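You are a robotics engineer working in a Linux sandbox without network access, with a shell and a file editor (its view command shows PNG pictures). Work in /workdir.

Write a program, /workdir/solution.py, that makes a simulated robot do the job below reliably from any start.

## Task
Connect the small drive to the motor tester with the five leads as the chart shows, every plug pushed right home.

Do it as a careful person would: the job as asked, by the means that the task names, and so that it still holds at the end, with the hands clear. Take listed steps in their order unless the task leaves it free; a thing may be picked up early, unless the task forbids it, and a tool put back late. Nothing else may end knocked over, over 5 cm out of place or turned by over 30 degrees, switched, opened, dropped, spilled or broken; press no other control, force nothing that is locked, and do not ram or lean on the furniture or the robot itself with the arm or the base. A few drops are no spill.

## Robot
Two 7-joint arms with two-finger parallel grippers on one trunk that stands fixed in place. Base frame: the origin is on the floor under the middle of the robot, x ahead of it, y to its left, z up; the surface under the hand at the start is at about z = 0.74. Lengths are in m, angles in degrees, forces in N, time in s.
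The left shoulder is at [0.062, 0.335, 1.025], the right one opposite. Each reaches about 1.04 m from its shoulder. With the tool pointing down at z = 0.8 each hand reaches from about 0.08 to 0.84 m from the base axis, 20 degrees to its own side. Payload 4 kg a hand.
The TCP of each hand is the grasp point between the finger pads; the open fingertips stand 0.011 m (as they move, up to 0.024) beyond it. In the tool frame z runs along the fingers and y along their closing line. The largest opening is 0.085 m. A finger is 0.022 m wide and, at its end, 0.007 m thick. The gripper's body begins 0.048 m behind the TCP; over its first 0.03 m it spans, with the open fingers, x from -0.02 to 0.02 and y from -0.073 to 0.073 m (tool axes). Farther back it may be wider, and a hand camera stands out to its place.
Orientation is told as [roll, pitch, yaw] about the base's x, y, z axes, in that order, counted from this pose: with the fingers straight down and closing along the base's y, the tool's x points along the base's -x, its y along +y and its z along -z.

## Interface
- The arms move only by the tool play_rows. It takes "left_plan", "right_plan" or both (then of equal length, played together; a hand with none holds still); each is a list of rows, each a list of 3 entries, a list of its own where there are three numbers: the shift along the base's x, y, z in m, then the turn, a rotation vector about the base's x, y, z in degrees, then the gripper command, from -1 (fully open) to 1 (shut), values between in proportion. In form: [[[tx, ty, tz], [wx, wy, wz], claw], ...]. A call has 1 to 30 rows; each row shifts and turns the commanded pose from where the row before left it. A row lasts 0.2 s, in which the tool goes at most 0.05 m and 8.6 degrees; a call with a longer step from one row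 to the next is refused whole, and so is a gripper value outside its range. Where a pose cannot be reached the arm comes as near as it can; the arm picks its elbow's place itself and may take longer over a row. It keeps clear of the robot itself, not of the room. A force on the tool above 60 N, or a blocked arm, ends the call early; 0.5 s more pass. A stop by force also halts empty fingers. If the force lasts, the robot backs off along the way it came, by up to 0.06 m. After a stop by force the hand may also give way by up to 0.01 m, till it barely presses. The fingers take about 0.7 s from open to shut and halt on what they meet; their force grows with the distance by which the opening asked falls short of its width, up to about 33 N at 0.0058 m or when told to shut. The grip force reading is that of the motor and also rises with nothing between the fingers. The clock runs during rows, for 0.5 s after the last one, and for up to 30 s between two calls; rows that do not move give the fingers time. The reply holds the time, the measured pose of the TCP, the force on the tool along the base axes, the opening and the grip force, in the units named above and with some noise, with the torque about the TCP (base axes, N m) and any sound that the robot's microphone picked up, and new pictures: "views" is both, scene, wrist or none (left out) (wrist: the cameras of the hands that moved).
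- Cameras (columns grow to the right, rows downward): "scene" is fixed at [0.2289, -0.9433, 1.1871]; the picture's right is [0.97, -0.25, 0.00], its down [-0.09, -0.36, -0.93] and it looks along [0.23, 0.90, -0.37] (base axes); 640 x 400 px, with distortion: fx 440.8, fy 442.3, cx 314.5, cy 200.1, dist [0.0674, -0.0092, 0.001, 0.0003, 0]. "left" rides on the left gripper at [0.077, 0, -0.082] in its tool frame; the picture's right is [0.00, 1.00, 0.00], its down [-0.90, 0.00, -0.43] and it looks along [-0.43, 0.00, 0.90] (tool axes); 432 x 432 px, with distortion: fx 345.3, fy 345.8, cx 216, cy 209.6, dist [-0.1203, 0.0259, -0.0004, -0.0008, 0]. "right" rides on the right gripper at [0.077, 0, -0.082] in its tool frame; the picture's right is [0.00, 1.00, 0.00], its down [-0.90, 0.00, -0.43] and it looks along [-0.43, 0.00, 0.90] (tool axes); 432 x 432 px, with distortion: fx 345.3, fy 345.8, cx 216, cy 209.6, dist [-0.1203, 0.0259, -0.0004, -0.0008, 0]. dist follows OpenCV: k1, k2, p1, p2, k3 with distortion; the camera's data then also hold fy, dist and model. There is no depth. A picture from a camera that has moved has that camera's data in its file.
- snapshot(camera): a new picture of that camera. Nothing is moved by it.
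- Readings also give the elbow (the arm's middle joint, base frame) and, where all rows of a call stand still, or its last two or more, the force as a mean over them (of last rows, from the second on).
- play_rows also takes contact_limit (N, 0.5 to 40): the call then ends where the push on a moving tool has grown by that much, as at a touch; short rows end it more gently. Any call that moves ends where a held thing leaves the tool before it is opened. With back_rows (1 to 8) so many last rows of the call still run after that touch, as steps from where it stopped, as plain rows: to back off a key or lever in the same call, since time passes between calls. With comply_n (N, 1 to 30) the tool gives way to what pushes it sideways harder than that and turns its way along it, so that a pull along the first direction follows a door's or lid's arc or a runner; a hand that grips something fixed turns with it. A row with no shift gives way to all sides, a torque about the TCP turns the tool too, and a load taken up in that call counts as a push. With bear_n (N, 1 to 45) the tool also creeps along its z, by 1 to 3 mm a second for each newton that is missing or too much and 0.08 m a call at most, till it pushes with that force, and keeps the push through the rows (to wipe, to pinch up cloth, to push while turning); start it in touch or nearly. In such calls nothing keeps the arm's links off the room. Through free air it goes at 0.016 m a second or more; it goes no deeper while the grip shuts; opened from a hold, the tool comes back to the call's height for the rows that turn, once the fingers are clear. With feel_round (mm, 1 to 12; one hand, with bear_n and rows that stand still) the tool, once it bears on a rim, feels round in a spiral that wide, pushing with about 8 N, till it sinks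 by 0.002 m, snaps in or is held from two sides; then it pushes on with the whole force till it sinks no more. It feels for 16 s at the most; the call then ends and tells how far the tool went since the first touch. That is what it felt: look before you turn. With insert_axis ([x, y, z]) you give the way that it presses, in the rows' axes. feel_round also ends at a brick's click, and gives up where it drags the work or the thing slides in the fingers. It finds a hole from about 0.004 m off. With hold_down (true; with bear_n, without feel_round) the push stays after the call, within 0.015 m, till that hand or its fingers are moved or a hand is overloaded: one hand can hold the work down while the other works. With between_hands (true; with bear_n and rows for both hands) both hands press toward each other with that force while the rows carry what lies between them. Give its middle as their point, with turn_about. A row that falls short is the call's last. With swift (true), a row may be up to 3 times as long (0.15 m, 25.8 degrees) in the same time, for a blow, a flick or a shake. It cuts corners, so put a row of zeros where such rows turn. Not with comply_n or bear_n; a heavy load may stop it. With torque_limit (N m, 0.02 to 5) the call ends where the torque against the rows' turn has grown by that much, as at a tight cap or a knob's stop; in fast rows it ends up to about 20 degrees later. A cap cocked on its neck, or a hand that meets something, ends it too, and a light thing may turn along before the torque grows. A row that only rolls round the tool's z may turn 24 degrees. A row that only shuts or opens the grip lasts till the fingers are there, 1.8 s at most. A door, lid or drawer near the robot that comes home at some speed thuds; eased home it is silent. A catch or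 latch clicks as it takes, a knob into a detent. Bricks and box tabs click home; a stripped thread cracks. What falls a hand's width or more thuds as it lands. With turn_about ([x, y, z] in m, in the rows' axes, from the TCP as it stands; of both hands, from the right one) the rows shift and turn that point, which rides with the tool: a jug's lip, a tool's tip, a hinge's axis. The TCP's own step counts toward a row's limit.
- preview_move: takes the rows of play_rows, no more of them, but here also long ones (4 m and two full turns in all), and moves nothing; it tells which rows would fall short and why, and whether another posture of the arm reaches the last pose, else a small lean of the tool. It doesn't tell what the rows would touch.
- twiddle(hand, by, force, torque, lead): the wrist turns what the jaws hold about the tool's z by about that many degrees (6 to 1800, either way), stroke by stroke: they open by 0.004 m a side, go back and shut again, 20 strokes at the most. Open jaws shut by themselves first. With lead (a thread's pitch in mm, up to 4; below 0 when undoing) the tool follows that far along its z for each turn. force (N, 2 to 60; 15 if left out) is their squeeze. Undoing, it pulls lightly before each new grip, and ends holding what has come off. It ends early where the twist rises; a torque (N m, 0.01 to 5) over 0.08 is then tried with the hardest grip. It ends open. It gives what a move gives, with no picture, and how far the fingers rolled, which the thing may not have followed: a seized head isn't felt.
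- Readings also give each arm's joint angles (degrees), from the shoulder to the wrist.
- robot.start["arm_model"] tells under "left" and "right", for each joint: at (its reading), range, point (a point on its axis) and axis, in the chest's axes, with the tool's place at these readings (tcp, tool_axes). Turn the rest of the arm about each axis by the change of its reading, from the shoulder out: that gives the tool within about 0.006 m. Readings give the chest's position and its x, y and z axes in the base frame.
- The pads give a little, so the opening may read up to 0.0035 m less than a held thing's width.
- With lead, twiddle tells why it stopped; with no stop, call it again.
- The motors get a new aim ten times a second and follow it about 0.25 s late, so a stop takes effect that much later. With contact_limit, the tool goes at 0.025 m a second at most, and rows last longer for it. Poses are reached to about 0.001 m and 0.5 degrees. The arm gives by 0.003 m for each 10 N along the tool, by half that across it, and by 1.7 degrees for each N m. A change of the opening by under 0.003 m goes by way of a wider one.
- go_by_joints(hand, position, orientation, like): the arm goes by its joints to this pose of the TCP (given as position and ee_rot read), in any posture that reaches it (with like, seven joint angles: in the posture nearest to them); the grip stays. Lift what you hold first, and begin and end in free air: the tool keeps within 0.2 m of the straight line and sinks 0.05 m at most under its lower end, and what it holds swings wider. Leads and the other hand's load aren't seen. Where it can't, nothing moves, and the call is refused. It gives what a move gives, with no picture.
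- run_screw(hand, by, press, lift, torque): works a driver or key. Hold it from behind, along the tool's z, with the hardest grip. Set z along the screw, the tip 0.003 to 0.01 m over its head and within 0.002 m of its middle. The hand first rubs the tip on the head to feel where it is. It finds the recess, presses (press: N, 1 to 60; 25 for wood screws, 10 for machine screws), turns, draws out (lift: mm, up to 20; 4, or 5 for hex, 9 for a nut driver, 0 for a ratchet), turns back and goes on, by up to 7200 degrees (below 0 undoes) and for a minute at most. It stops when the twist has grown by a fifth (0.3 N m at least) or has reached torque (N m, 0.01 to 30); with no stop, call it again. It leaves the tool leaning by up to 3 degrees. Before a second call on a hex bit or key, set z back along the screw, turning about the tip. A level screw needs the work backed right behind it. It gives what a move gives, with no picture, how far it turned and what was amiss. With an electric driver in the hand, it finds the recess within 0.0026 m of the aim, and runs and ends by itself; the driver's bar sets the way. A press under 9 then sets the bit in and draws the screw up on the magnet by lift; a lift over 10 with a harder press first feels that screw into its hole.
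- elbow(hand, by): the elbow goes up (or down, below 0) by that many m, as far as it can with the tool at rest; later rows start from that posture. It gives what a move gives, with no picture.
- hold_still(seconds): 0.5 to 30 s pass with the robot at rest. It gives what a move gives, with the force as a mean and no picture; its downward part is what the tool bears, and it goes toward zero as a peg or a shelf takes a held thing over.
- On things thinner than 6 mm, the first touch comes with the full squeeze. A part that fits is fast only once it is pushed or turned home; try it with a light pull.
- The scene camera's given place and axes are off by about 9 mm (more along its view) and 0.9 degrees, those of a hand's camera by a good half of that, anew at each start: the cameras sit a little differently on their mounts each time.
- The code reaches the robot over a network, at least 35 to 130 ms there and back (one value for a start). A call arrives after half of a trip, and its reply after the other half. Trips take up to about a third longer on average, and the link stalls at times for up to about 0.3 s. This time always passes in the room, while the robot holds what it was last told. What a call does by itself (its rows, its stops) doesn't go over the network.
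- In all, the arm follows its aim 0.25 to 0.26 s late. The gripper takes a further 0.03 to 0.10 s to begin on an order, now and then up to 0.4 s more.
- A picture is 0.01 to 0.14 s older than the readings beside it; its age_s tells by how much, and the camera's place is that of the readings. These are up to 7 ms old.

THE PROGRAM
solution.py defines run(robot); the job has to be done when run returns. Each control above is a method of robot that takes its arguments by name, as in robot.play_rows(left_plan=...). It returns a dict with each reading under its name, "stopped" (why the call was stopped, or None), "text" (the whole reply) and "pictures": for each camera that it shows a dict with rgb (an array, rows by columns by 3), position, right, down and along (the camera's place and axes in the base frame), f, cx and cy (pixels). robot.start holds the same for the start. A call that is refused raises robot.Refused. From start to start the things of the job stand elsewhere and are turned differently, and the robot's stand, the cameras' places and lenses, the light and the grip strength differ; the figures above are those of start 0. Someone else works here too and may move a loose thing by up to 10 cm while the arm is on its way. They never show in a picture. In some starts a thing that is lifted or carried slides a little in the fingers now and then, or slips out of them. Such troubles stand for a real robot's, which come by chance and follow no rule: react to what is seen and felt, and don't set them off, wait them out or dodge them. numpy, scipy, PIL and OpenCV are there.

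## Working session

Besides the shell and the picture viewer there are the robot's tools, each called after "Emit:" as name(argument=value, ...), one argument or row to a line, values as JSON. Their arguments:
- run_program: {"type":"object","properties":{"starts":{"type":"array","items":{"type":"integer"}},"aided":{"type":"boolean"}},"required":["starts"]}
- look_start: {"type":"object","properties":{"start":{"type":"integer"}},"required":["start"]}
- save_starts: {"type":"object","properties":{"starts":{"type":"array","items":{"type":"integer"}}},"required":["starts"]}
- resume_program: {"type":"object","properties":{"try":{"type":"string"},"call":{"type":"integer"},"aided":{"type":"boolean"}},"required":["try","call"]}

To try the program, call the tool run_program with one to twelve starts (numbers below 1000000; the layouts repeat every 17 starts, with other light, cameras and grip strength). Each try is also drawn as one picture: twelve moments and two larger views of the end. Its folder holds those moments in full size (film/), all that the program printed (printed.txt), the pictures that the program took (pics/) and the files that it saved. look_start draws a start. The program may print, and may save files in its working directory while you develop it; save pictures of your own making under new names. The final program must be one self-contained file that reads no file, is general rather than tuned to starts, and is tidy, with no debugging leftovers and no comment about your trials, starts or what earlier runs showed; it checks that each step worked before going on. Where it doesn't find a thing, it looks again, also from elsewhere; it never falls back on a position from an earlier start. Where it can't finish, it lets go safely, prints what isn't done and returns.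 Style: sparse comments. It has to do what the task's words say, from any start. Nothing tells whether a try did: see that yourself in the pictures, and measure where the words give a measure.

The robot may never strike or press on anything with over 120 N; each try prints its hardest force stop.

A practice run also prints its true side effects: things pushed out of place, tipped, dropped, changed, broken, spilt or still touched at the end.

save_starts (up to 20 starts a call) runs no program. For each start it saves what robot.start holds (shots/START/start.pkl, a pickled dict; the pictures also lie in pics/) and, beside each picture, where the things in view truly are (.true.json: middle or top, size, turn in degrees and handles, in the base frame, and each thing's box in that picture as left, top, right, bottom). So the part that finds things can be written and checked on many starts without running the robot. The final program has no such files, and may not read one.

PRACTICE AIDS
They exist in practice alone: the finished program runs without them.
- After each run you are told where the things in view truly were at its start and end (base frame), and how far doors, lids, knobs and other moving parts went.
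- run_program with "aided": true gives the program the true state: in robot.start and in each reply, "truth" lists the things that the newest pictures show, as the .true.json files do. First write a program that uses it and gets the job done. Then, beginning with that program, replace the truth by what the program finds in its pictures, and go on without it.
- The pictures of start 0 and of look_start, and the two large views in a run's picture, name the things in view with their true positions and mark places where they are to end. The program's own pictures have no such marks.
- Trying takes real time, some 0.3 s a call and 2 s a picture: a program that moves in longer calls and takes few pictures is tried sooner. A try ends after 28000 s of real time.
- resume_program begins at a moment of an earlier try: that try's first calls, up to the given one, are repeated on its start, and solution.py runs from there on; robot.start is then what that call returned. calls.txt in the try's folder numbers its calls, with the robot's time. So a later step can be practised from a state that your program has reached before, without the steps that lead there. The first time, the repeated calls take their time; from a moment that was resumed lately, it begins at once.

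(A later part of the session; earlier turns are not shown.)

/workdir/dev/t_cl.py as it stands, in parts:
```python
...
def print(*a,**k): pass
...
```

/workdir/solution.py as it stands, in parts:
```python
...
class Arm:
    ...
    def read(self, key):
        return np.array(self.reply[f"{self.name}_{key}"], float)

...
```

```bash
cd /workdir && sed -n 520,960p solution.py
```

```text
    The spread gives how far it may be off along its own axes, in pitch and in yaw.
    """
    rng, spread = np.random.default_rng(0), np.array(spread)
    metal = "white" if plug.colour == "white" else "yellow"
    images = [np.dstack([standing_out(v, plug.colour), standing_out(v, metal)]) for v in views]
    mean, scatter, fitted = np.zeros(5), np.eye(5), plug
    for reach in (4, 4, 3, 3, 2, 2, 1.5, 1.5, 1.2, 1.2, 1.2, 1.2):
        trials = np.vstack([mean, rng.multivariate_normal(mean, scatter, 500)])
        changes = trials * spread
        angles = changes[:, 3:] + [plug.pitch, plug.yaw]
        frames = Rotation.from_euler("yz", angles, degrees=True).as_matrix()
        steps = []
        for view, image in zip(views, images):
            points, normals, on_pin = outline(fitted, view, with_pin)
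            pixels = view.project(plug.at(changes[:, None, :3]) + points @ frames.swapaxes(1, 2))
            smooth = cv2.GaussianBlur(image, (0, 0), reach / 2)
            inner, outer = (look_up(smooth, pixels + way * reach * normals) for way in (-1, 1))
            steps.append(np.where(on_pin, (inner - outer)[..., 1], (inner - outer)[..., 0]))
        steps = np.hstack(steps)
        scores = np.log1p(np.maximum(steps, 0) / 0.08).mean(1) - 0.004 * (trials ** 2).sum(1)
        best = trials[np.argsort(-scores)[:30]]
        scatter = (best - mean).T @ (best - mean) / len(best) + 1e-5 * np.eye(5)
        mean = best[:12].mean(0)
        change = mean * spread
        fitted = Plug(plug.colour, plug.at(change[:3]), *(change[3:] + [plug.pitch, plug.yaw]))
    return fitted, np.mean(steps[0] > 0.07)


class Bench:
    """The leads as seen from above, in cells of a millimetre."""

    CELL = 0.001
    CLEAR = 1.2

    def __init__(self, views, middle, depth, width, is_open):
        points = lattice(middle[0] + span(depth / 2, self.CELL),
                         middle[1] + span(width / 2, self.CELL), middle[2])
        self.points = points
        self.leads = np.zeros((len(COLOURS), *points.shape[:2]), np.float32)
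        nearest = np.where(is_open(points, overhang=0.014), np.inf, 0)
        for view in views:
            pixels, distance = view.project(points), norm(points - view.eye)
            seen = view.contains(pixels) & (nearest > 0)
            if seen.any():
                taken = seen & (distance < nearest)
                self.leads[:, taken] = self.classify(look_up(view.tones(), pixels), seen)[:, taken]
                nearest[taken] = distance[taken]
        self.hidden = (nearest == 0) | (nearest == np.inf)
        # Past the bench's edge a pale floor would count as white.
        self.lead("white")[~is_open(points)] = 0

    @staticmethod
    def classify(tones, seen):
        """Each lead's share of each cell."""
        usual = np.median(tones[seen][::7], 0)
        tones[~seen] = usual
        shares = []
        for colour in HUES:
            share = hue_share(tones, colour, usual[:2])
            core = share[cv2.erode(share, np.ones((3, 3))) > 0.33]
            strength = np.clip(np.median(core), 0.45, 0.85) if len(core) > 200 else 0.85
            shares.append((share / strength - 0.42) / 0.35)
        coloured = cv2.dilate(np.max(shares, 0), np.ones((5, 5))) > 0.2
        light = np.where(coloured, 0, (tones - usual) @ [0.8, -0.4, 1])
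        ground = (cv2.medianBlur(np.uint8(np.clip(128 + 100 * light, 0, 255)), 55) - 128.0) / 100
        neutral = norm(tones[..., :2]) < 0.17
        shares.append(((light - ground) / 0.2 - 0.75) * (neutral & ~coloured))
        return np.clip(shares, 0, 1)

    def under(self, layer, points):
        cells = (points - self.points[0, 0])[..., 1::-1] / self.CELL
        return look_up(np.asarray(layer, np.float32), cells)

    def lead(self, colour):
        return self.leads[COLOURS.index(colour)]

    def find_plugs(self, colour):
        """Plugs of a colour as (score, plug); a faint one counts less where the lead runs on."""
        lead, found = self.lead(colour), []
        ahead = heading(span(50, 2))[:, None] * np.arange(0.04, 0.1, 0.002)[:, None]
        thickness = cv2.GaussianBlur(lead, (0, 0), 6) - cv2.GaussianBlur(lead, (0, 0), 16)
        for _ in range(8):
            cell = np.unravel_index(thickness.argmax(), thickness.shape)
            if thickness[cell] < 0.28:
                break
            score, plug = self.match(colour, self.points[cell], span(0.012, 0.003), span(180, 8))
            score, plug = self.match(colour, plug.centre, span(0.003, 0.001), plug.yaw + span(8, 2))
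            cv2.circle(thickness, (int(cell[1]), int(cell[0])), 18, 0, -1)
            doubtful = score < self.CLEAR and self.taken(lead, plug.at(ahead)) > 0.01
            found.append((score - 0.4 * doubtful, plug))
        found.sort(key=lambda item: -item[0])
        return [(score, plug) for i, (score, plug) in enumerate(found)
                if all(norm(plug.centre - other.centre) > 0.03 for _, other in found[:i])]

    def find_again(self, plug):
        """The best (score, plug) where a plug lay before; there, half of it in view will do."""
        score, plug = self.match(plug.colour, plug.centre, span(0.015, 0.003),
                                 plug.yaw + span(16, 4))
        hidden = self.taken(self.others(plug.colour), plug.at(plug.TOP))
        return min(2 * score + 0.7 * hidden, self.CLEAR), plug

    def match(self, colour, centre, offsets, yaws):
        """The best fit of a plug's shape: a thick body, bare flanks and a cable at one end."""
        def cover(xs, ys):
            local = lattice(xs, ys, 0) * self.CELL
            points = centres[:, None, None, None] + np.einsum("kij,xyj->kxyi", frames, local)
            return self.under(self.lead(colour), points)

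        centres = (centre + lattice(offsets, offsets, 0)).reshape(-1, 3)
        frames = np.array([turn(yaw=yaw) for yaw in yaws])
        length, fan = span(15, 3), span(10, 2)
        patches = [(1.0, length, span(6, 3)), (-0.8, length, [-11, 11]),
                   (0.2, [-26, -21], [-2, 2]), (-0.3, [-25, -21, 21, 25], [-7, 7])]
        score = sum(weight * cover(xs, ys).mean((2, 3)) for weight, xs, ys in patches)
        for way in (-1, 1):
            score -= 0.3 * way * cover(way * np.arange(38, 56, 4), fan).max(3).mean(2)
        i, k = np.unravel_index(score.argmax(), score.shape)
        return score[i, k], Plug(colour, centres[i], 0.0, yaws[k])

    def others(self, colour):
        return np.delete(self.leads, COLOURS.index(colour), 0).max(0)

    def taken(self, layer, points):
        return np.mean(self.under(layer, points) > 0.5)

    def lies_on_pin(self, colour, plug):
        """Whether another lead runs unbroken across a plug's pin."""
        cells = self.under(self.lead(colour), plug.at(plug.NOSE)) > 0.5
        return colour != plug.colour and cells.any(0).all()

    def trace(self, plug):
        """The course of the cable from a plug's tail on, a point each 5 mm."""
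        lead = self.lead(plug.colour) + 0.25 * (self.others(plug.colour) + self.hidden)
        lead = cv2.GaussianBlur(lead, (0, 0), 1.5)
        path, yaw = [plug.at([-PLUG_TAIL, 0, 0])], plug.yaw + 180
        bends, probe = span(35, 5), np.arange(0.003, 0.022, 0.003)[:, None]
        while len(path) < 60:
            ahead = path[-1] + heading(yaw + bends)[:, None] * probe
            share = self.under(lead, ahead).mean(1) - 0.001 * np.abs(bends)
            if share.max() < 0.08 and len(path) > 4:
                break
            yaw += bends[share.argmax()]
            path.append(path[-1] + 0.005 * heading(yaw))


def front_edge(views, origin, yaw):
    """How far before the origin the bench ends: the first long straight edge there."""
    depths, edges = np.arange(0.1, 0.5, 0.002), [(0.45, 0.15)]
    for slant in span(3, 0.5):
        points = origin + lattice(-depths, span(0.5, 0.01), 0) @ turn(yaw=yaw + slant).T
        steps = np.full(points.shape[:2], np.nan)
        for view in views:
            pixels = view.project(points)
            tones = median_filter(look_up(view.tones(), pixels), (13, 1, 1))
            step = norm(np.roll(tones, 2, 0) - np.roll(tones, -2, 0))
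            steps = np.fmax(steps, np.where(np.roll(view.contains(pixels), -2, 0), step, np.nan))
        for depth, row in zip(depths[2:-2], steps[2:-2]):
            if np.isfinite(row).sum() > 30:
                edges.append((depth, np.nanpercentile(row, 30)))
    depths, steps = np.transpose(edges)
    first = depths[steps > min(0.25, 0.6 * steps.max())].min()
    return depths[np.argmax(steps * (depths < first + 0.012))]


def hand_outline(opening):
    """Points on the surface of the fingers, the gripper's body and its camera."""
    half = opening / 2
    levels = [-FINGERTIP, 0.0, 0.014, 0.027, 0.048, 0.07, 0.078, 0.12]
    widths = [half + 0.007, half + 0.014, half + 0.016, half + 0.033, 0.058, 0.069, 0.069, 0.06]
    depths = [0.011, 0.011, 0.014, 0.02, 0.02, 0.02, 0.038, 0.038]
    heights = np.arange(-FINGERTIP, 0.12, 0.008)
    sizes = [np.interp(heights, levels, depths), np.interp(heights, levels, widths), heights]
    body = lattice([-1, 1], span(1, 0.5), 1).reshape(-1, 1, 3) * np.transpose(sizes)
    camera = CAMERA + lattice(*[[-0.028, 0.028]] * 3)
    return np.vstack([body.reshape(-1, 3), camera.reshape(-1, 3)])


class Workplace:
    """What is known of the bench, the two boxes and the plugs that sit in them.

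    A plug's key is (colour, end). End 0 goes to the left box by the left arm, end 1 to the
    right box by the right arm.
    """

    KEYS = list(itertools.product(COLOURS, (0, 1)))

    def __init__(self, robot):
        self.arms = [Arm(robot, "left"), Arm(robot, "right")]
        self.panels, self.wiring, self.edge = [], None, None
        self.seated = set()

    @property
    def origin(self):
        """The point of the bench midway between the two panels."""
        return (self.panels[0].centre + self.panels[1].centre) / 2 - SOCKET_HEIGHT * UP

    def above(self, point, height):
        return np.append(point[:2], self.origin[2] + height)

    def unseated(self):
        return [key for key in self.KEYS if key not in self.seated]

    def socket(self, colour, end):
        return self.panels[end].sockets[self.wiring[end][colour]]

    def in_socket(self, key, gap):
        panel = self.panels[key[1]]
        centre = self.socket(*key) - (PLUG_FACE + gap) * panel.frame[:, 0]
        return Plug(key[0], centre, 0.0, panel.yaw)

    def gap(self, key, views):
        """How far a plug is seen to stand out of its socket; infinite if it is not there."""
        for gap, droop in [(0, 0.7), (0.011, 3)]:
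            plug, share = fit_plug(self.in_socket(key, gap), views,
                                   (0.004, 0.0007, 0.0007, droop, 1), with_pin=False)
            if share > 0.75:
                return -self.in_socket(key, 0).local(plug.centre)[0]
        return np.inf

    def will_cover(self, colour, end, plug):
        """How much this half of a connected lead will lie on a plug: 1 across it, 2 along it."""
        axis = self.panels[0].frame[:, 0]
        sockets = np.array([self.socket(colour, end), self.socket(colour, 1 - end)])
        near, far = sockets - (PLUG_FACE + PLUG_TAIL) * axis
        depth = np.sqrt(max(0.192 * LEAD_LENGTH ** 2 - norm(near - far) ** 2 / 4, 0))
        ellipse = heading(np.arange(0.0, 91, 3)) @ [(near - far) / 2, -depth * axis, UP]
        loop = plug.local((near + far) / 2 + ellipse)[:, :2]
        course = np.gradient(loop, axis=0)[norm(loop).argmin()]
        return np.exp(-(norm(loop).min() / 0.035) ** 2) * (1 + (course[0] / norm(course)) ** 2)

    def clash(self, key, plug, loose):
        """How surely this plug or one ahead of it gets covered, whichever goes in first."""
        return max((min(self.will_cover(*key, rival), self.will_cover(*other, plug))
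                    for other, rival in loose.items()
                    if rival.colour != plug.colour and plug.local(rival.centre)[0] > 0), default=0)

    def is_open(self, points, margin=0.004, overhang=0.0):
        """Whether the points lie on the free part of the bench."""
        free = self.panels[0].local(points)[..., 0] > margin - self.edge - overhang
        for panel in self.panels:
            x, y, _ = np.moveaxis(panel.local(points), -1, 0)
            free &= (x < 0.003 - margin) | ((np.abs(y) > 0.155 + margin) & (x < 0.12))
        return free

    def clearance(self, position, pitch, yaw, opening, seated=None):
        """The gap between a hand and the boxes with the plugs that sit in them."""
        hand, gap = position + hand_outline(opening) @ turn(0, pitch, yaw).T, np.inf
        for end, panel in enumerate(self.panels):
            blocks = [([0, -0.127, -0.1], [0.3, 0.127, 0.047]),
                      ([0, -0.147, -0.1], [0.3, 0.147, -0.043])]
            for colour in COLOURS:
                if (colour, end) in (self.seated if seated is None else seated):
                    socket = panel.local(self.socket(colour, end))
                    blocks.append((socket - [0.052, 0.009, 0.008], socket + [0, 0.009, 0.008]))
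            local, (low, high) = panel.local(hand)[:, None], np.swapaxes(blocks, 0, 1)
            gap = min(gap, norm(local - np.clip(local, low, high)).min())
        return gap

    def grasp_pose(self, plug, lowest=0.0):
        """The hand's pose round a plug, with the fingertips no lower than so far over the bench."""
        pitch = max(plug.pitch - np.clip(plug.pitch, 0, 15), -30)
        frame = turn(0, pitch, plug.yaw)
        tips = plug.at([-GRIP_BACK, 0, 0]) - 0.007 * frame[:, 2]
        tips[2] = max(tips[2], self.origin[2] + lowest + 0.011 * abs(frame[2, 0]))
        return tips + FINGERTIP * frame[:, 2], pitch, plug.yaw

    def can_grasp(self, plug, end, seated=None, margin=0.004):
        position, pitch, yaw = self.grasp_pose(plug)
        inward = position - (margin - 0.004) * heading(0.0)
        return (self.arms[end].reaches(inward, pitch, yaw)
                and self.clearance(position, pitch, yaw, plug.width + 0.006, seated) > margin)

    def press_pose(self, arm, point):
        """A pose in which the shut fingertips rest on the cable at this point, if there is one."""
        stances = [(0, 0, 0), (-8, 0, 0), (-10, 0, 0.004), (-10, 0, 0.008), (10, 0, 0),
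                   (16, 0, 0.003), (22, 0, 0.005), (0, 45, 0), (0, 90, 0)]
        for pitch, swing, back in stances:
            yaw = self.panels[0].yaw + arm.side * swing
            lever = turn(0, pitch, yaw) @ [-back, 0, FINGERTIP]
            pose = self.above(point, CABLE) + lever, pitch, yaw
            if arm.reaches(*pose) and self.clearance(*pose, 0) > 0.003:
                return pose
        return None


class Tow:
    """Plans how to pull a plug into the open, with the shut fingers pressed on its cable."""

    def __init__(self, place, bench, key, loose):
        self.place, self.bench, self.plug, self.end = place, bench, loose[key], key[1]
        self.key, self.loose, self.path = key, loose, bench.trace(self.plug)
        self.others = bench.others(self.plug.colour)
        self.busy = cv2.GaussianBlur(self.others, (0, 0), 12)
        connected = sum(bench.lead(c) * ({(c, 0), (c, 1)} <= place.seated) for c in COLOURS)
        self.connected = cv2.dilate(connected, np.ones((15, 15)))
        self.neighbours = [plug.at(plug.SPINE) for other, plug in loose.items() if other != key]
        self.overhung = [place.above(place.socket(*other), PLUG_RADIUS) - [x, 0, 0]
                         for other in place.seated for x in (0.05, 0.08, 0.11)]

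    def plan(self, tries):
        """The best pose to press in and the shift from there; more varied after more tries."""
        rng, options = np.random.default_rng(tries), []
        for index in range(3, len(self.path), 2):
            pose = self.place.press_pose(self.place.arms[self.end], self.path[index])
            if pose is None or within(self.path[index], self.neighbours, 0.022):
                continue
            base = self.press_cost(index, pose[2]) + 0.4 * tries * rng.random()
            for way, length in itertools.product(span(180, 15)[1:], (0.04, 0.07, 0.1, 0.13, 0.16)):
                shift = length * heading(way)
                result = self.towed(index, shift)
                if self.is_possible(index, pose, shift, result):
                    cost = base + self.pull_cost(index, shift, result) + 0.2 * tries * rng.random()
                    options.append((cost, pose, shift))
            if len(options) > 700:
                break
        return min(options, key=lambda option: option[0])[1:] if options else None

    def towed(self, index, shift):
        """Where the plug comes to lie when this point of its cable is shifted."""
        chain = np.vstack([self.path[index::-4], self.plug.centre])
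        links = norm(np.diff(chain, axis=0))
        for _ in range(8):
            chain[0] += shift / 8
            for i, link in enumerate(links):
                offset = chain[i + 1] - chain[i]
                chain[i + 1] = chain[i] + offset * link / max(link, norm(offset))
        x, y, _ = chain[-1] - chain[-2]
        return self.plug._replace(centre=chain[-1], yaw=np.degrees(np.arctan2(y, x)))

    def is_possible(self, index, pose, shift, result):
        place, (position, pitch, yaw) = self.place, pose
        goal, partner = self.path[index] + shift, (self.plug.colour, 1 - self.end)
        taut = norm(goal - place.socket(*partner)) > LEAD_LENGTH - 0.005 * index
        return (norm(result.centre - self.plug.centre) >= 0.02
                and not (taut and partner in place.seated)
                and place.is_open(np.array([goal, result.centre]), 0.04).all()
                and place.arms[self.end].reaches(position + shift, pitch, yaw)
                and all(place.clearance(position + part * shift, pitch, yaw, 0) >= 0.003
                        for part in (0.15, 0.4, 0.7, 1)))

    def press_cost(self, index, yaw):
        sole = lattice(span(0.013, 0.001), span(0.009, 0.001), 0) @ turn(yaw=yaw).T
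        own, others = (self.bench.under(layer, self.path[index] + sole).mean()
                       for layer in (self.bench.lead(self.plug.colour), self.others))
        return 0.05 * index + 8 * others + 2 * (own < 0.08)

    def pull_cost(self, index, shift, result):
        place, bench = self.place, self.bench
        track = np.linspace(self.path[index], self.path[index] + shift, 30)
        return (norm(shift) * (8 + 150 * bench.under(self.busy, track).mean())
                + 2 * within(track, self.neighbours, 0.025)
                + 3 * within(track, self.overhung, 0.04)
                + 4 * np.maximum.accumulate(bench.under(self.connected, track)).mean()
                + 3 * bench.under(self.busy, result.centre)
                + sum(within(result.at(Plug.SPINE), self.neighbours, gap) for gap in (0.02, 0.035))
                + 2 * place.clash(self.key, result, self.loose)
                + 5 * (not place.can_grasp(result, self.end, margin=0.014))
                + 0.3 * (not place.can_grasp(result, self.end, place.KEYS, margin=0.01)))


class Job(Workplace):
    """Looks, connects or frees one plug, and looks again, till all are seen to be home."""

    def __init__(self, robot):
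        super().__init__(robot)
        self.last_seen = {}
        self.tries, self.drags, self.pushes = Counter(), Counter(), Counter()

    def work(self):
        self.find_boxes()
        self.study()
        counts = []
        while not counts or len(counts) - np.argmax(counts) < PATIENCE:
            counts.append(len(self.seated))
            if not self.unseated():
                if all([self.check_panel(end) for end in (0, 1)]):
                    return
                continue
            bench, loose = self.survey()
            if loose:
                self.next_step(bench, loose)
            elif self.unseated():
                raise Stuck("a plug was not found")
        raise Stuck("too many attempts in a row failed")

    def withdraw(self):
        """Set down what a hand still holds, and bring both clear."""
        if not self.panels:
            return
        for arm in self.arms:
            if arm.opening == 0 and arm.read("width") > 0.002:
                spot = self.origin + [-0.15, arm.side * 0.2, FINGERTIP + 0.002]
                self.put_down(arm, (spot, 0, arm.yaw))
            self.rise(arm)
            self.rest(arm)

    def rest(self, arm, ahead=0.0, outward=0.0, down=0.0, look=False):
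        """Bring a hand to its place high over its own half of the bench."""
        place = self.origin + [ahead - 0.19, arm.side * (0.24 + outward), 0.41 - down]
        if norm(arm.position - place) > 0.01:
            arm.move((place, 3, arm.side * 3), opening=FULL_OPENING, step=0.049, rest=3 * look)
            arm.relax()

    def rise(self, arm):
        height = self.origin[2] + TRAVEL_HEIGHT - arm.position[2]
        if height > 0.005:
            arm.shift(height * UP, 0.025)

    def lift_clear(self, arm):
        """Lift an empty hand slowly; give way to a cable caught on it, so that it slips off."""
        height, angles = CLEAR_HEIGHT, arm.read("ee_rot")[1:]
        while height > TRAVEL_HEIGHT and not arm.reaches(self.above(arm.position, height), *angles):
            height -= 0.01
        for _ in range(5):
            if arm.shift(self.above(arm.position, height) - arm.position, contact_limit=4):
                return
            pull = arm.read("contact_force")
            arm.shift(0.03 * pull / max(norm(pull), 2), contact_limit=4)

    def make_room(self, end, point):
        other = self.arms[1 - end]
        short = 0.3 - other.side * (other.position[1] - point[1])
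        if short > 0.02:
            other.shift(np.array([0, other.side * short, 0]), 0.045)

    def find_boxes(self):
        for arm in self.arms:
            arm.move((np.array([0.42, arm.side * 0.26, 1.1]), 0, arm.side * 10))
        found = []
        for x, y, pitch in [(0.6, 0.17, -12), (0.7, 0.3, -25), (0.5, 0.22, -15), (0.75, 0.16, -25)]:
            for arm in self.arms:
                arm.relax()
                found += find_panels(arm.look_at(np.array([x, arm.side * y, 0.8]), 0.45, pitch, 0))
            panels = [panel for _, panel in sorted(found, key=lambda item: -item[0])]
            apart = [panel for panel in panels if norm(panel.centre - panels[0].centre) > 0.24]
            if apart:
                self.panels = sorted([panels[0], apart[0]], key=lambda panel: -panel.centre[1])
                return
        raise Stuck("the tester and the drive were not found")
```

```bash
cd /workdir && sed -n 960,1360p solution.py
```

```text
    def study(self):
        """Measure both panels and read from the chart which lead goes where."""
        for attempt in range(3):
            for end, arm in enumerate(self.arms):
                self.rest(self.arms[1 - end])
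                self.panels[end] = calibrate(arm, self.panels[end])
            for aside, distance, pitch in [(0, 0.48, -33), (0.05, 0.54, -40), (-0.07, 0.54, -40)]:
                target = self.origin + self.panels[1].frame @ [0.28, aside * (1 + attempt), 0.21]
                view = self.arms[1].look_at(target, distance, pitch, self.panels[1].yaw + 5, -6)
                self.wiring = read_chart(view, self.panels)
                if self.wiring:
                    return
        raise Stuck("the chart could not be read")

    def survey(self):
        """Map the bench; while a plug is missing, look from elsewhere and accept fainter signs.

        Give the first map and the loose plugs by their keys.
        """
        maps, sights = [], {colour: [] for colour in COLOURS}
        middle = self.origin + [-0.15, 0, PLUG_RADIUS]
        shifts = [(0, 0, 0), (0.1, 0.1, 0.06), (0.08, -0.08, 0.08), (-0.04, 0.12, 0.05)]
        for shift, least in zip(shifts, (1.05, 0.95, 0.85, 0.4)):
            for arm in self.arms:
                self.rest(arm, *shift, look=True)
            views = [arm.view() for arm in self.arms]
            if not maps:
                self.edge = self.edge or front_edge(views, self.origin, self.panels[0].yaw)
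                self.review_sockets(views)
            maps.append(Bench(views, middle, 0.56, 1.3, self.is_open))
            loose = {}
            for colour in dict(self.unseated()):
                sights[colour] += [(score, plug) for score, plug in maps[-1].find_plugs(colour)
                                   if self.may_be_loose(plug, views)]
                clear = self.name_ends(colour, sights[colour], Bench.CLEAR)
                self.last_seen |= clear
                covered = [maps[0].find_again(plug) for key, plug in self.last_seen.items()
                           if key[0] == colour and key not in clear.keys() | self.seated]
                loose |= self.name_ends(colour, sights[colour] + covered, least)
            if len(loose) == len(self.unseated()):
                break
        return maps[0], loose

    def review_sockets(self, views):
        """Look more closely at a panel that does not look as it was left."""
        for end, view in enumerate(views):
            gaps = {(colour, end): self.gap((colour, end), [view]) for colour in COLOURS}
            if any(gap > 0.003 if k in self.seated else gap < np.inf for k, gap in gaps.items()):
                self.check_panel(end)

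    def may_be_loose(self, plug, views):
        """Whether a sighting is neither its lead's end in a socket nor too far from that."""
        spots = [self.in_socket(key, 0).centre for key in self.seated if key[0] == plug.colour]
        return all(norm(view.project(plug.centre) - view.project(spot)) > 16
                   and norm(plug.centre - spot) < LEAD_LENGTH + 0.1
                   for spot in spots for view in views)

    def name_ends(self, colour, sights, least):
        """Tell which of a lead's loose ends the clearest sightings are."""
        ends, plugs = [end for end in (0, 1) if (colour, end) not in self.seated], []
        for score, plug in sorted(sights, key=lambda sight: -sight[0]):
            if score > least and all(0.04 < norm(plug.centre - other.centre) < LEAD_LENGTH + 0.1
                                     for other in plugs):
                plugs.append(plug)
        plugs = sorted(plugs[:len(ends)], key=lambda plug: -plug.centre[1])
        if len(plugs) == 1 and len(ends) == 2:
            expected = [self.last_seen.get((colour, end), self.panels[end]).centre for end in ends]
            ends.sort(key=lambda end: norm(plugs[0].centre - expected[end]))
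        return {(colour, end): plug for end, plug in zip(ends, plugs)}

    def next_step(self, bench, loose):
        """Pull a plug that lies badly to a better place, or else connect the next one."""
        ready = {key: plug for key, plug in loose.items() if self.can_grasp(plug, key[1])}
        walled = [key for key in loose if key not in ready and (self.drags[key] < 3 or not ready)]
        awkward = walled or [key for key, plug in ready.items()
                             if self.drags[key] < 2 and self.clash(key, plug, loose) > 0.7]
        if awkward:
            key = min(awkward, key=lambda key: loose[key].centre[0] + 0.03 * self.drags[key])
        else:
            key = self.next_plug(bench, ready)
        crowded = self.is_crowded(bench, key, loose) and self.drags[key] % 3 < 2
        if awkward or crowded or self.tries[key] >= 3:
            self.drag(bench, key, loose)
        else:
            self.connect(key, ready)

    def is_crowded(self, bench, key, loose):
        """Whether a plug is half covered, is hemmed in, or would lay its lead on a neighbour."""
        plug = loose[key]
        own, others = (bench.taken(layer, plug.at(plug.TOP))
                       for layer in (bench.lead(plug.colour), bench.others(plug.colour)))
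        return (own < 0.6 and others > 0.05) or any(
            other.hems_in(plug) or (plug.hems_in(other) and self.will_cover(*key, other) > 0.4)
            for other in loose.values() if other is not plug)

    def next_plug(self, bench, loose):
        """The first plug of the order in which the leads are least in each other's way."""
        costs = Counter()
        for key, other in itertools.permutations(loose, 2):
            now, later = self.hindrance(bench, loose, key, other)
            costs[key, other] += now + 0.15 * self.tries[key] + 0.25 * max(self.drags[key] - 3, 0)
            costs[other, key] += later + 0.1 * (loose[key].centre - self.origin)[0]

        @cache
        def best(waiting):
            half_done = sum((colour, 1 - end) not in waiting for colour, end in waiting)
            totals = [(sum(costs[key, other] for other in waiting) + 0.2 * half_done
                       + best(waiting - {key})[0], key) for key in waiting]
            return min(totals, default=(0, None))

        return best(frozenset(loose))[1]

    def hindrance(self, bench, loose, key, other):
        """How much another plug and its cable hinder taking this one: now, and once it is in."""
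        plug, (colour, end) = loose[key], other
        now = 5 * loose[other].hems_in(plug)
        later = 2 * self.will_cover(*other, plug) + 4 * (not self.can_grasp(plug, key[1], {other}))
        partner = loose.get((colour, 1 - end), loose[other])
        if colour == plug.colour:
            pushed_off = not self.is_open(plug.at([0.1, 0, 0]), 0.04)
            later += norm(plug.centre - self.socket(*other)) + pushed_off
        elif norm(loose[other].centre - plug.centre) <= norm(partner.centre - plug.centre):
            zones = [(0.3, plug.at(plug.FLANKS), 0.01), (2, plug.at(plug.TOP), 0.05),
                     (0.7, bench.trace(plug)[:40], 0)]
            now += sum(cost * (bench.taken(bench.lead(colour), zone) > least)
                       for cost, zone, least in zones)
        return now, later

    def drag(self, bench, key, loose):
        arm, plan = self.arms[key[1]], Tow(self, bench, key, loose).plan(self.drags[key])
        self.drags[key] += 1
        self.tries[key] = 0
        if plan is None:
            return
        (position, pitch, yaw), shift = plan
        self.make_room(key[1], position)
        over = position + turn(0, min(pitch, 0), yaw) @ [0, 0, TRAVEL_HEIGHT - FINGERTIP]
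        if arm.move((over, pitch, yaw), opening=0.0):
            arm.move((position + 0.025 * UP, pitch, yaw), step=0.025)
            arm.move((position - 0.004 * UP, pitch, yaw), step=0.003, contact_limit=2.5)
            down = arm.position[2] < position[2] + 0.008
            # Unless they go towards the boxes, the fingers can stretch a connected lead.
            limit = 18 if shift[0] > 0.4 * norm(shift) or not self.seated else 7
            if down and not arm.shift(shift, 0.008, bear_n=4, contact_limit=limit):
                arm.shift(-0.01 * shift / norm(shift))
        self.lift_clear(arm)

    def connect(self, key, loose):
        """Plug in one end of a lead, and the other too if that has to be held meanwhile."""
        partner, second = (key[0], 1 - key[1]), None
        arm, other = self.arms[key[1]], self.arms[partner[1]]
        first = self.take(key, loose[key])
        if not (first and self.lift(arm, first[1])):
            return
        if partner in loose and self.may_roll(key, loose[partner]):
            second = self.take(partner, loose[partner])
            if not second:
                self.rest(other)
        self.deliver(key, *first)
        if second:
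            self.rest(arm)
            if key not in self.seated:
                self.let_go(other)
            elif self.lift(other, second[1]):
                self.deliver(partner, *second)

    def may_roll(self, key, partner):
        """Whether the other hand should hold the lead's other plug.

        A slack cable coils, and its twist would roll a flat plug onto its edge.
        """
        offset = self.socket(*key) - partner.centre
        apart = self.arms[key[1]].side * offset[1] > 0.15 and norm(offset) > 0.22
        return partner.colour == "white" and apart and norm(offset) < LEAD_LENGTH - 0.08

    def deliver(self, key, pose, held):
        if self.insert(key, held):
            self.seated.add(key)
            self.drags.clear()
        else:
            self.put_down(self.arms[key[1]], pose)

    def inspect(self, arm, plug):
        """Look down on a plug from two places; give it with their maps, or None if it is gone."""
        yaw = arm.wound(plug.yaw, plug.centre)
        views = [arm.look_at(plug.at([-GRIP_BACK, aside, 0]), 0.23, 12, yaw, 12 - CAMERA_TILT)
                 for aside in (0.03, -0.03)]
        maps = [Bench([view], plug.centre, 0.22, 0.22, self.is_open) for view in views]
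        sights = []
        for bench in maps:
            sights += [(score, found) for score, found in bench.find_plugs(plug.colour)
                       if score > 0.5 and norm(found.centre - plug.centre) < 0.045][:1]
        if not sights:
            return None
        guesses = [found for _, found in sorted(sights, key=lambda sight: -sight[0])]
        if len(sights) == 2:
            eyes = np.array([view.eye for view in views])
            spots = np.array([found.centre for _, found in sights])
            base = eyes[0] - eyes[1]
            part = base @ base / (base @ (base - spots[0] + spots[1]))
            guesses[1] = guesses[0]._replace(centre=np.mean(eyes + part * (spots - eyes), 0))
        guesses += [guess._replace(yaw=guess.yaw + 180) for guess in guesses]
        fits = [fit_plug(guess, views, (0.004, 0.002, 0.003, 4, 3)) for guess in guesses]
        found, share = max(fits, key=lambda fit: fit[1] + 0.02 * (fit is fits[0]))
        if found.centre[2] < plug.centre[2] + 0.002 and abs(found.pitch) < 5:
            found = found._replace(centre=self.above(found.centre, PLUG_RADIUS), pitch=0.0)
        return (found, maps) if share > 0.65 else None

    def way_in(self, end, plug, maps):
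        """Where the hand comes down and where it grips; None if it cannot get at the plug.

        A cable across the plug is pushed back off it, and the fingertips stay over one beside it.
        """
        def taken(zone):
            return min(bench.taken(bench.others(plug.colour), plug.at(zone)) for bench in maps)

        pose = self.grasp_pose(plug, CABLE if taken(plug.FLANKS) > 0.01 else 0.001)
        if not self.can_grasp(plug, end, margin=0.002):
            return None
        hooked = any(bench.lies_on_pin(colour, plug) for bench in maps for colour, _ in self.seated)
        if taken(plug.TOP) < 0.05 and not hooked:
            return pose[0], pose
        for ahead in np.outer(np.arange(0.015, 0.08, 0.01), [1, 0, 0]):
            shift = turn(yaw=plug.yaw) @ ahead
            if (taken(plug.JAWS + ahead) < 0.02
                    and self.can_grasp(plug._replace(centre=plug.centre + shift), end)):
                return pose[0] + shift, pose
        return None

    def take(self, key, plug):
        """Grip a plug by its body; give the hand's pose and the plug's place in the hand."""
        arm = self.arms[key[1]]
        self.tries[key] += 1
        self.last_seen.pop(key, None)
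        self.make_room(key[1], plug.centre)
        seen = self.inspect(arm, plug)
        if seen is None:
            return None
        plug, way = seen[0], self.way_in(key[1], *seen)
        if way is None:
            self.tries[key] += 2
            return None
        landing, (position, pitch, yaw) = way
        yaw = arm.wound(yaw, position)
        if not arm.move((self.above(landing, TRAVEL_HEIGHT), pitch, yaw),
                        opening=plug.width + 0.006, rest=3):
            return None
        arm.move((landing + 0.03 * UP, pitch, yaw), step=0.03)
        arm.move((landing + 0.018 * UP, pitch, yaw), contact_limit=5)
        arm.move((landing, pitch, yaw), (position, pitch, yaw), step=0.004, contact_limit=5)
        if 0.0007 < (high := arm.position[2] - position[2]) < 0.004:
            arm.shift(-high * UP)
        held = Plug(plug.colour, (plug.centre - arm.position) @ arm.frame * [1, 0, 1],
                    plug.pitch - pitch, 0.0)
        x, _, z = held.at([-GRIP_BACK, 0, 0])
        if abs(x) > 0.006 or z < 0.0008 - FINGERTIP:
            self.tries[key] += 1
        elif plug.is_gripped(arm.grip(0.0)):
            return (position, pitch, yaw), held
        self.let_go(arm)
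        return None

    def lift(self, arm, held):
        """Lift a gripped plug; tell whether it came along."""
        self.rise(arm)
        if held.is_gripped(arm.read("width")):
            return True
        self.let_go(arm)
        return False

    def let_go(self, arm):
        """Open in two steps while still low, so that nothing rides up between the fingers."""
        arm.grip(0.026)
        arm.shift(0.025 * UP)
        arm.grip(0.06)
        self.lift_clear(arm)

    def put_down(self, arm, pose):
        position, pitch, yaw = pose
        self.rise(arm)
        if arm.read("width") > 0.002:
            arm.move((self.above(position, TRAVEL_HEIGHT), pitch, yaw),
                     (position + 0.04 * UP, pitch, yaw), step=0.025)
            arm.move(pose, contact_limit=3)
            self.let_go(arm)

    def aim(self, key, held, gap):
        """The hand's pose that sets the held plug's tip so far before its socket."""
        panel, pitch = self.panels[key[1]], np.clip(-held.pitch, -25, 4)
        tip = turn(0, pitch, panel.yaw) @ held.at([PLUG_FACE + held.pin, 0, 0])
        return self.socket(*key) - gap * panel.frame[:, 0] - tip, pitch, panel.yaw

    def depth(self, end, held):
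        arm = self.arms[end]
        tip = arm.position + arm.frame @ held.at([PLUG_FACE + held.pin, 0, 0])
        return self.panels[end].local(tip)[0]

    def check_hold(self, arm, held):
        """Where the plug sits in the fingers now; None if it is gone or badly held."""
        _, pitch, yaw = arm.read("ee_rot")
        centre, view = arm.position + arm.frame @ held.centre, arm.view()
        expected = Plug(held.colour, centre, pitch + held.pitch, yaw)
        seen, share = fit_plug(expected, [view], (0.004, 0.0004, 0.003, 5, 0.7))
        ends = lattice([-PLUG_FACE, PLUG_FACE + held.pin], 0, 0)
        slid = np.abs(view.project(seen.at(ends)) - view.project(expected.at(ends)))[:, 1].max()
        if slid < 8:
            seen = seen._replace(centre=(seen.centre + expected.centre) / 2,
                                 pitch=(seen.pitch + expected.pitch) / 2)
        held = Plug(held.colour, (seen.centre - arm.position) @ arm.frame, seen.pitch - pitch, 0.0)
        usable = -8 < held.pitch < 27 and held.centre[0] > -0.002
        return held if usable and share > 0.55 and held.is_gripped(arm.read("width")) else None

    def insert(self, key, held):
        """Carry the held plug to its socket and push it home; tell whether it is."""
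        end = key[1]
        arm, axis = self.arms[end], self.panels[end].frame[:, 0]
        pose = self.aim(key, held, 0.022)
        if not arm.move((self.above(pose[0], TRAVEL_HEIGHT), *pose[1:]), pose, contact_limit=10):
            return False
        for attempt in range(3):
            arm.move(self.aim(key, held, 0.008), contact_limit=4, rest=3, look=True)
            held = self.check_hold(arm, held)
            if held is None:
                break
            arm.move(self.aim(key, held, 0.004), contact_limit=4)
            arm.move(self.aim(key, held, -0.008), step=0.003, contact_limit=6)
            if self.depth(end, held) < 0.004:
                arm.play([], rest=2, bear_n=10, feel_round=4 + 2 * attempt,
                         insert_axis=axis.tolist())
            if self.depth(end, held) > 0.004 and self.push_home(end, held):
                return True
            for _ in range(3):
                if self.depth(end, held) > -0.004:
                    arm.shift(-axis * (self.depth(end, held) + 0.01), 0.005)
        arm.shift(-0.02 * axis, 0.01)
        return False

    def push_home(self, end, held):
        """Push till the plug goes no further, and let go if that is all the way."""
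        arm, axis = self.arms[end], self.panels[end].frame[:, 0]
        for force in (22, 23):
            arm.shift(axis * (held.pin - self.depth(end, held) + 0.02), 0.003, contact_limit=force)
            snapped = "snap" in arm.reply["text"]
            for _ in range(3):
                arm.shift(0.002 * axis, rest=3)
                push = -arm.read("contact_force") @ axis
                if push > 7:
                    break
            short = held.pin - self.depth(end, held)
            if short < (0.0035 if snapped else 0.0015):
                arm.shift(-push * WRIST_GIVE * axis)
                arm.grip(held.width + 0.009)
                arm.shift(0.02 * UP, 0.01)
                self.lift_clear(arm)
                return True
        return False

    def check_panel(self, end):
        """See that each plug of a panel is right home; tell whether all were."""
        arm, panel, good = self.arms[end], self.panels[end], True
        self.rest(self.arms[1 - end])
        views = [arm.look_at(panel.at([-0.02, aside, 0]), 0.25, 0, panel.yaw, -6)
                 for aside in (0.02, -0.02)]
        for key in itertools.product(COLOURS, [end]):
            gap = self.gap(key, views)
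            if gap < 0.001 + 0.0005 * self.pushes[key]:
                self.seated.add(key)
            elif gap < np.inf or key in self.seated:
                good = False
                self.seated.discard(key)
                self.pushes[key] = min(self.pushes[key] + 1, 2)
                if self.push_again(end, self.in_socket(key, gap if gap < np.inf else 0)):
                    self.seated.add(key)
        self.rest(arm)
        return good

    def push_again(self, end, plug):
        """Take hold of a plug in its socket and push it home; tell whether it was there."""
        arm, held = self.arms[end], Plug(plug.colour, np.array([GRIP_BACK, 0, -0.018]), 0.0, 0.0)
        position, opening = plug.centre - turn(yaw=plug.yaw) @ held.centre, plug.width + 0.009
        arm.move((self.above(position, TRAVEL_HEIGHT), 0, plug.yaw), opening=opening, rest=2)
        there = arm.move((position, 0, plug.yaw), contact_limit=5) and plug.is_gripped(arm.grip(0))
        if not (there and self.push_home(end, held)):
            arm.grip(opening)
            self.lift_clear(arm)
        return there


def run(robot):
    job = Job(robot)
    try:
        job.work()
        print("All five leads are connected as the chart shows, and every plug is home.")
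    except (Stuck, robot.Refused) as trouble:
        left = ", ".join(f"{colour} at the {BOXES[end]}" for colour, end in job.unseated())
        print(f"Not finished: {trouble}. Not plugged in: {left or 'none, but not all seen home'}.")
    finally:
        job.withdraw()
```

```bash
cd /workdir && python3 - <<'E'
import ast,collections
src=open('solution.py').read(); t=ast.parse(src)
loads=collections.Counter()
for n in ast.walk(t):
    if isinstance(n,ast.Name) and isinstance(n.ctx,ast.Load): loads[n.id]+=1
    if isinstance(n,ast.Attribute) and isinstance(n.ctx,ast.Load): loads[n.attr]+=1
for n in ast.walk(t):
    if isinstance(n,(ast.FunctionDef,ast.ClassDef)) and not loads[n.name] and not n.name.startswith('__'): print('unused def',n.name)
    if isinstance(n,ast.Attribute) and isinstance(n.ctx,ast.Store) and not loads[n.attr]: print('unused attr',n.attr)
    if isinstance(n,ast.FunctionDef):
        st={m.id for m in ast.walk(n) if isinstance(m,ast.Name) and isinstance(m.ctx,ast.Store)}|{a.arg for a in n.args.args}
        ld={m.id for m in ast.walk(n) if isinstance(m,ast.Name) and isinstance(m.ctx,ast.Load)}
        for s in st-ld-{'_','self'}: print('unused local',n.name,s)
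for n in t.body:
    if isinstance(n,ast.Assign):
        for x in n.targets:
            if not loads[x.id]: print('unused const',x.id)
E
python3 -c "import solution"
```

```text
unused def run
```

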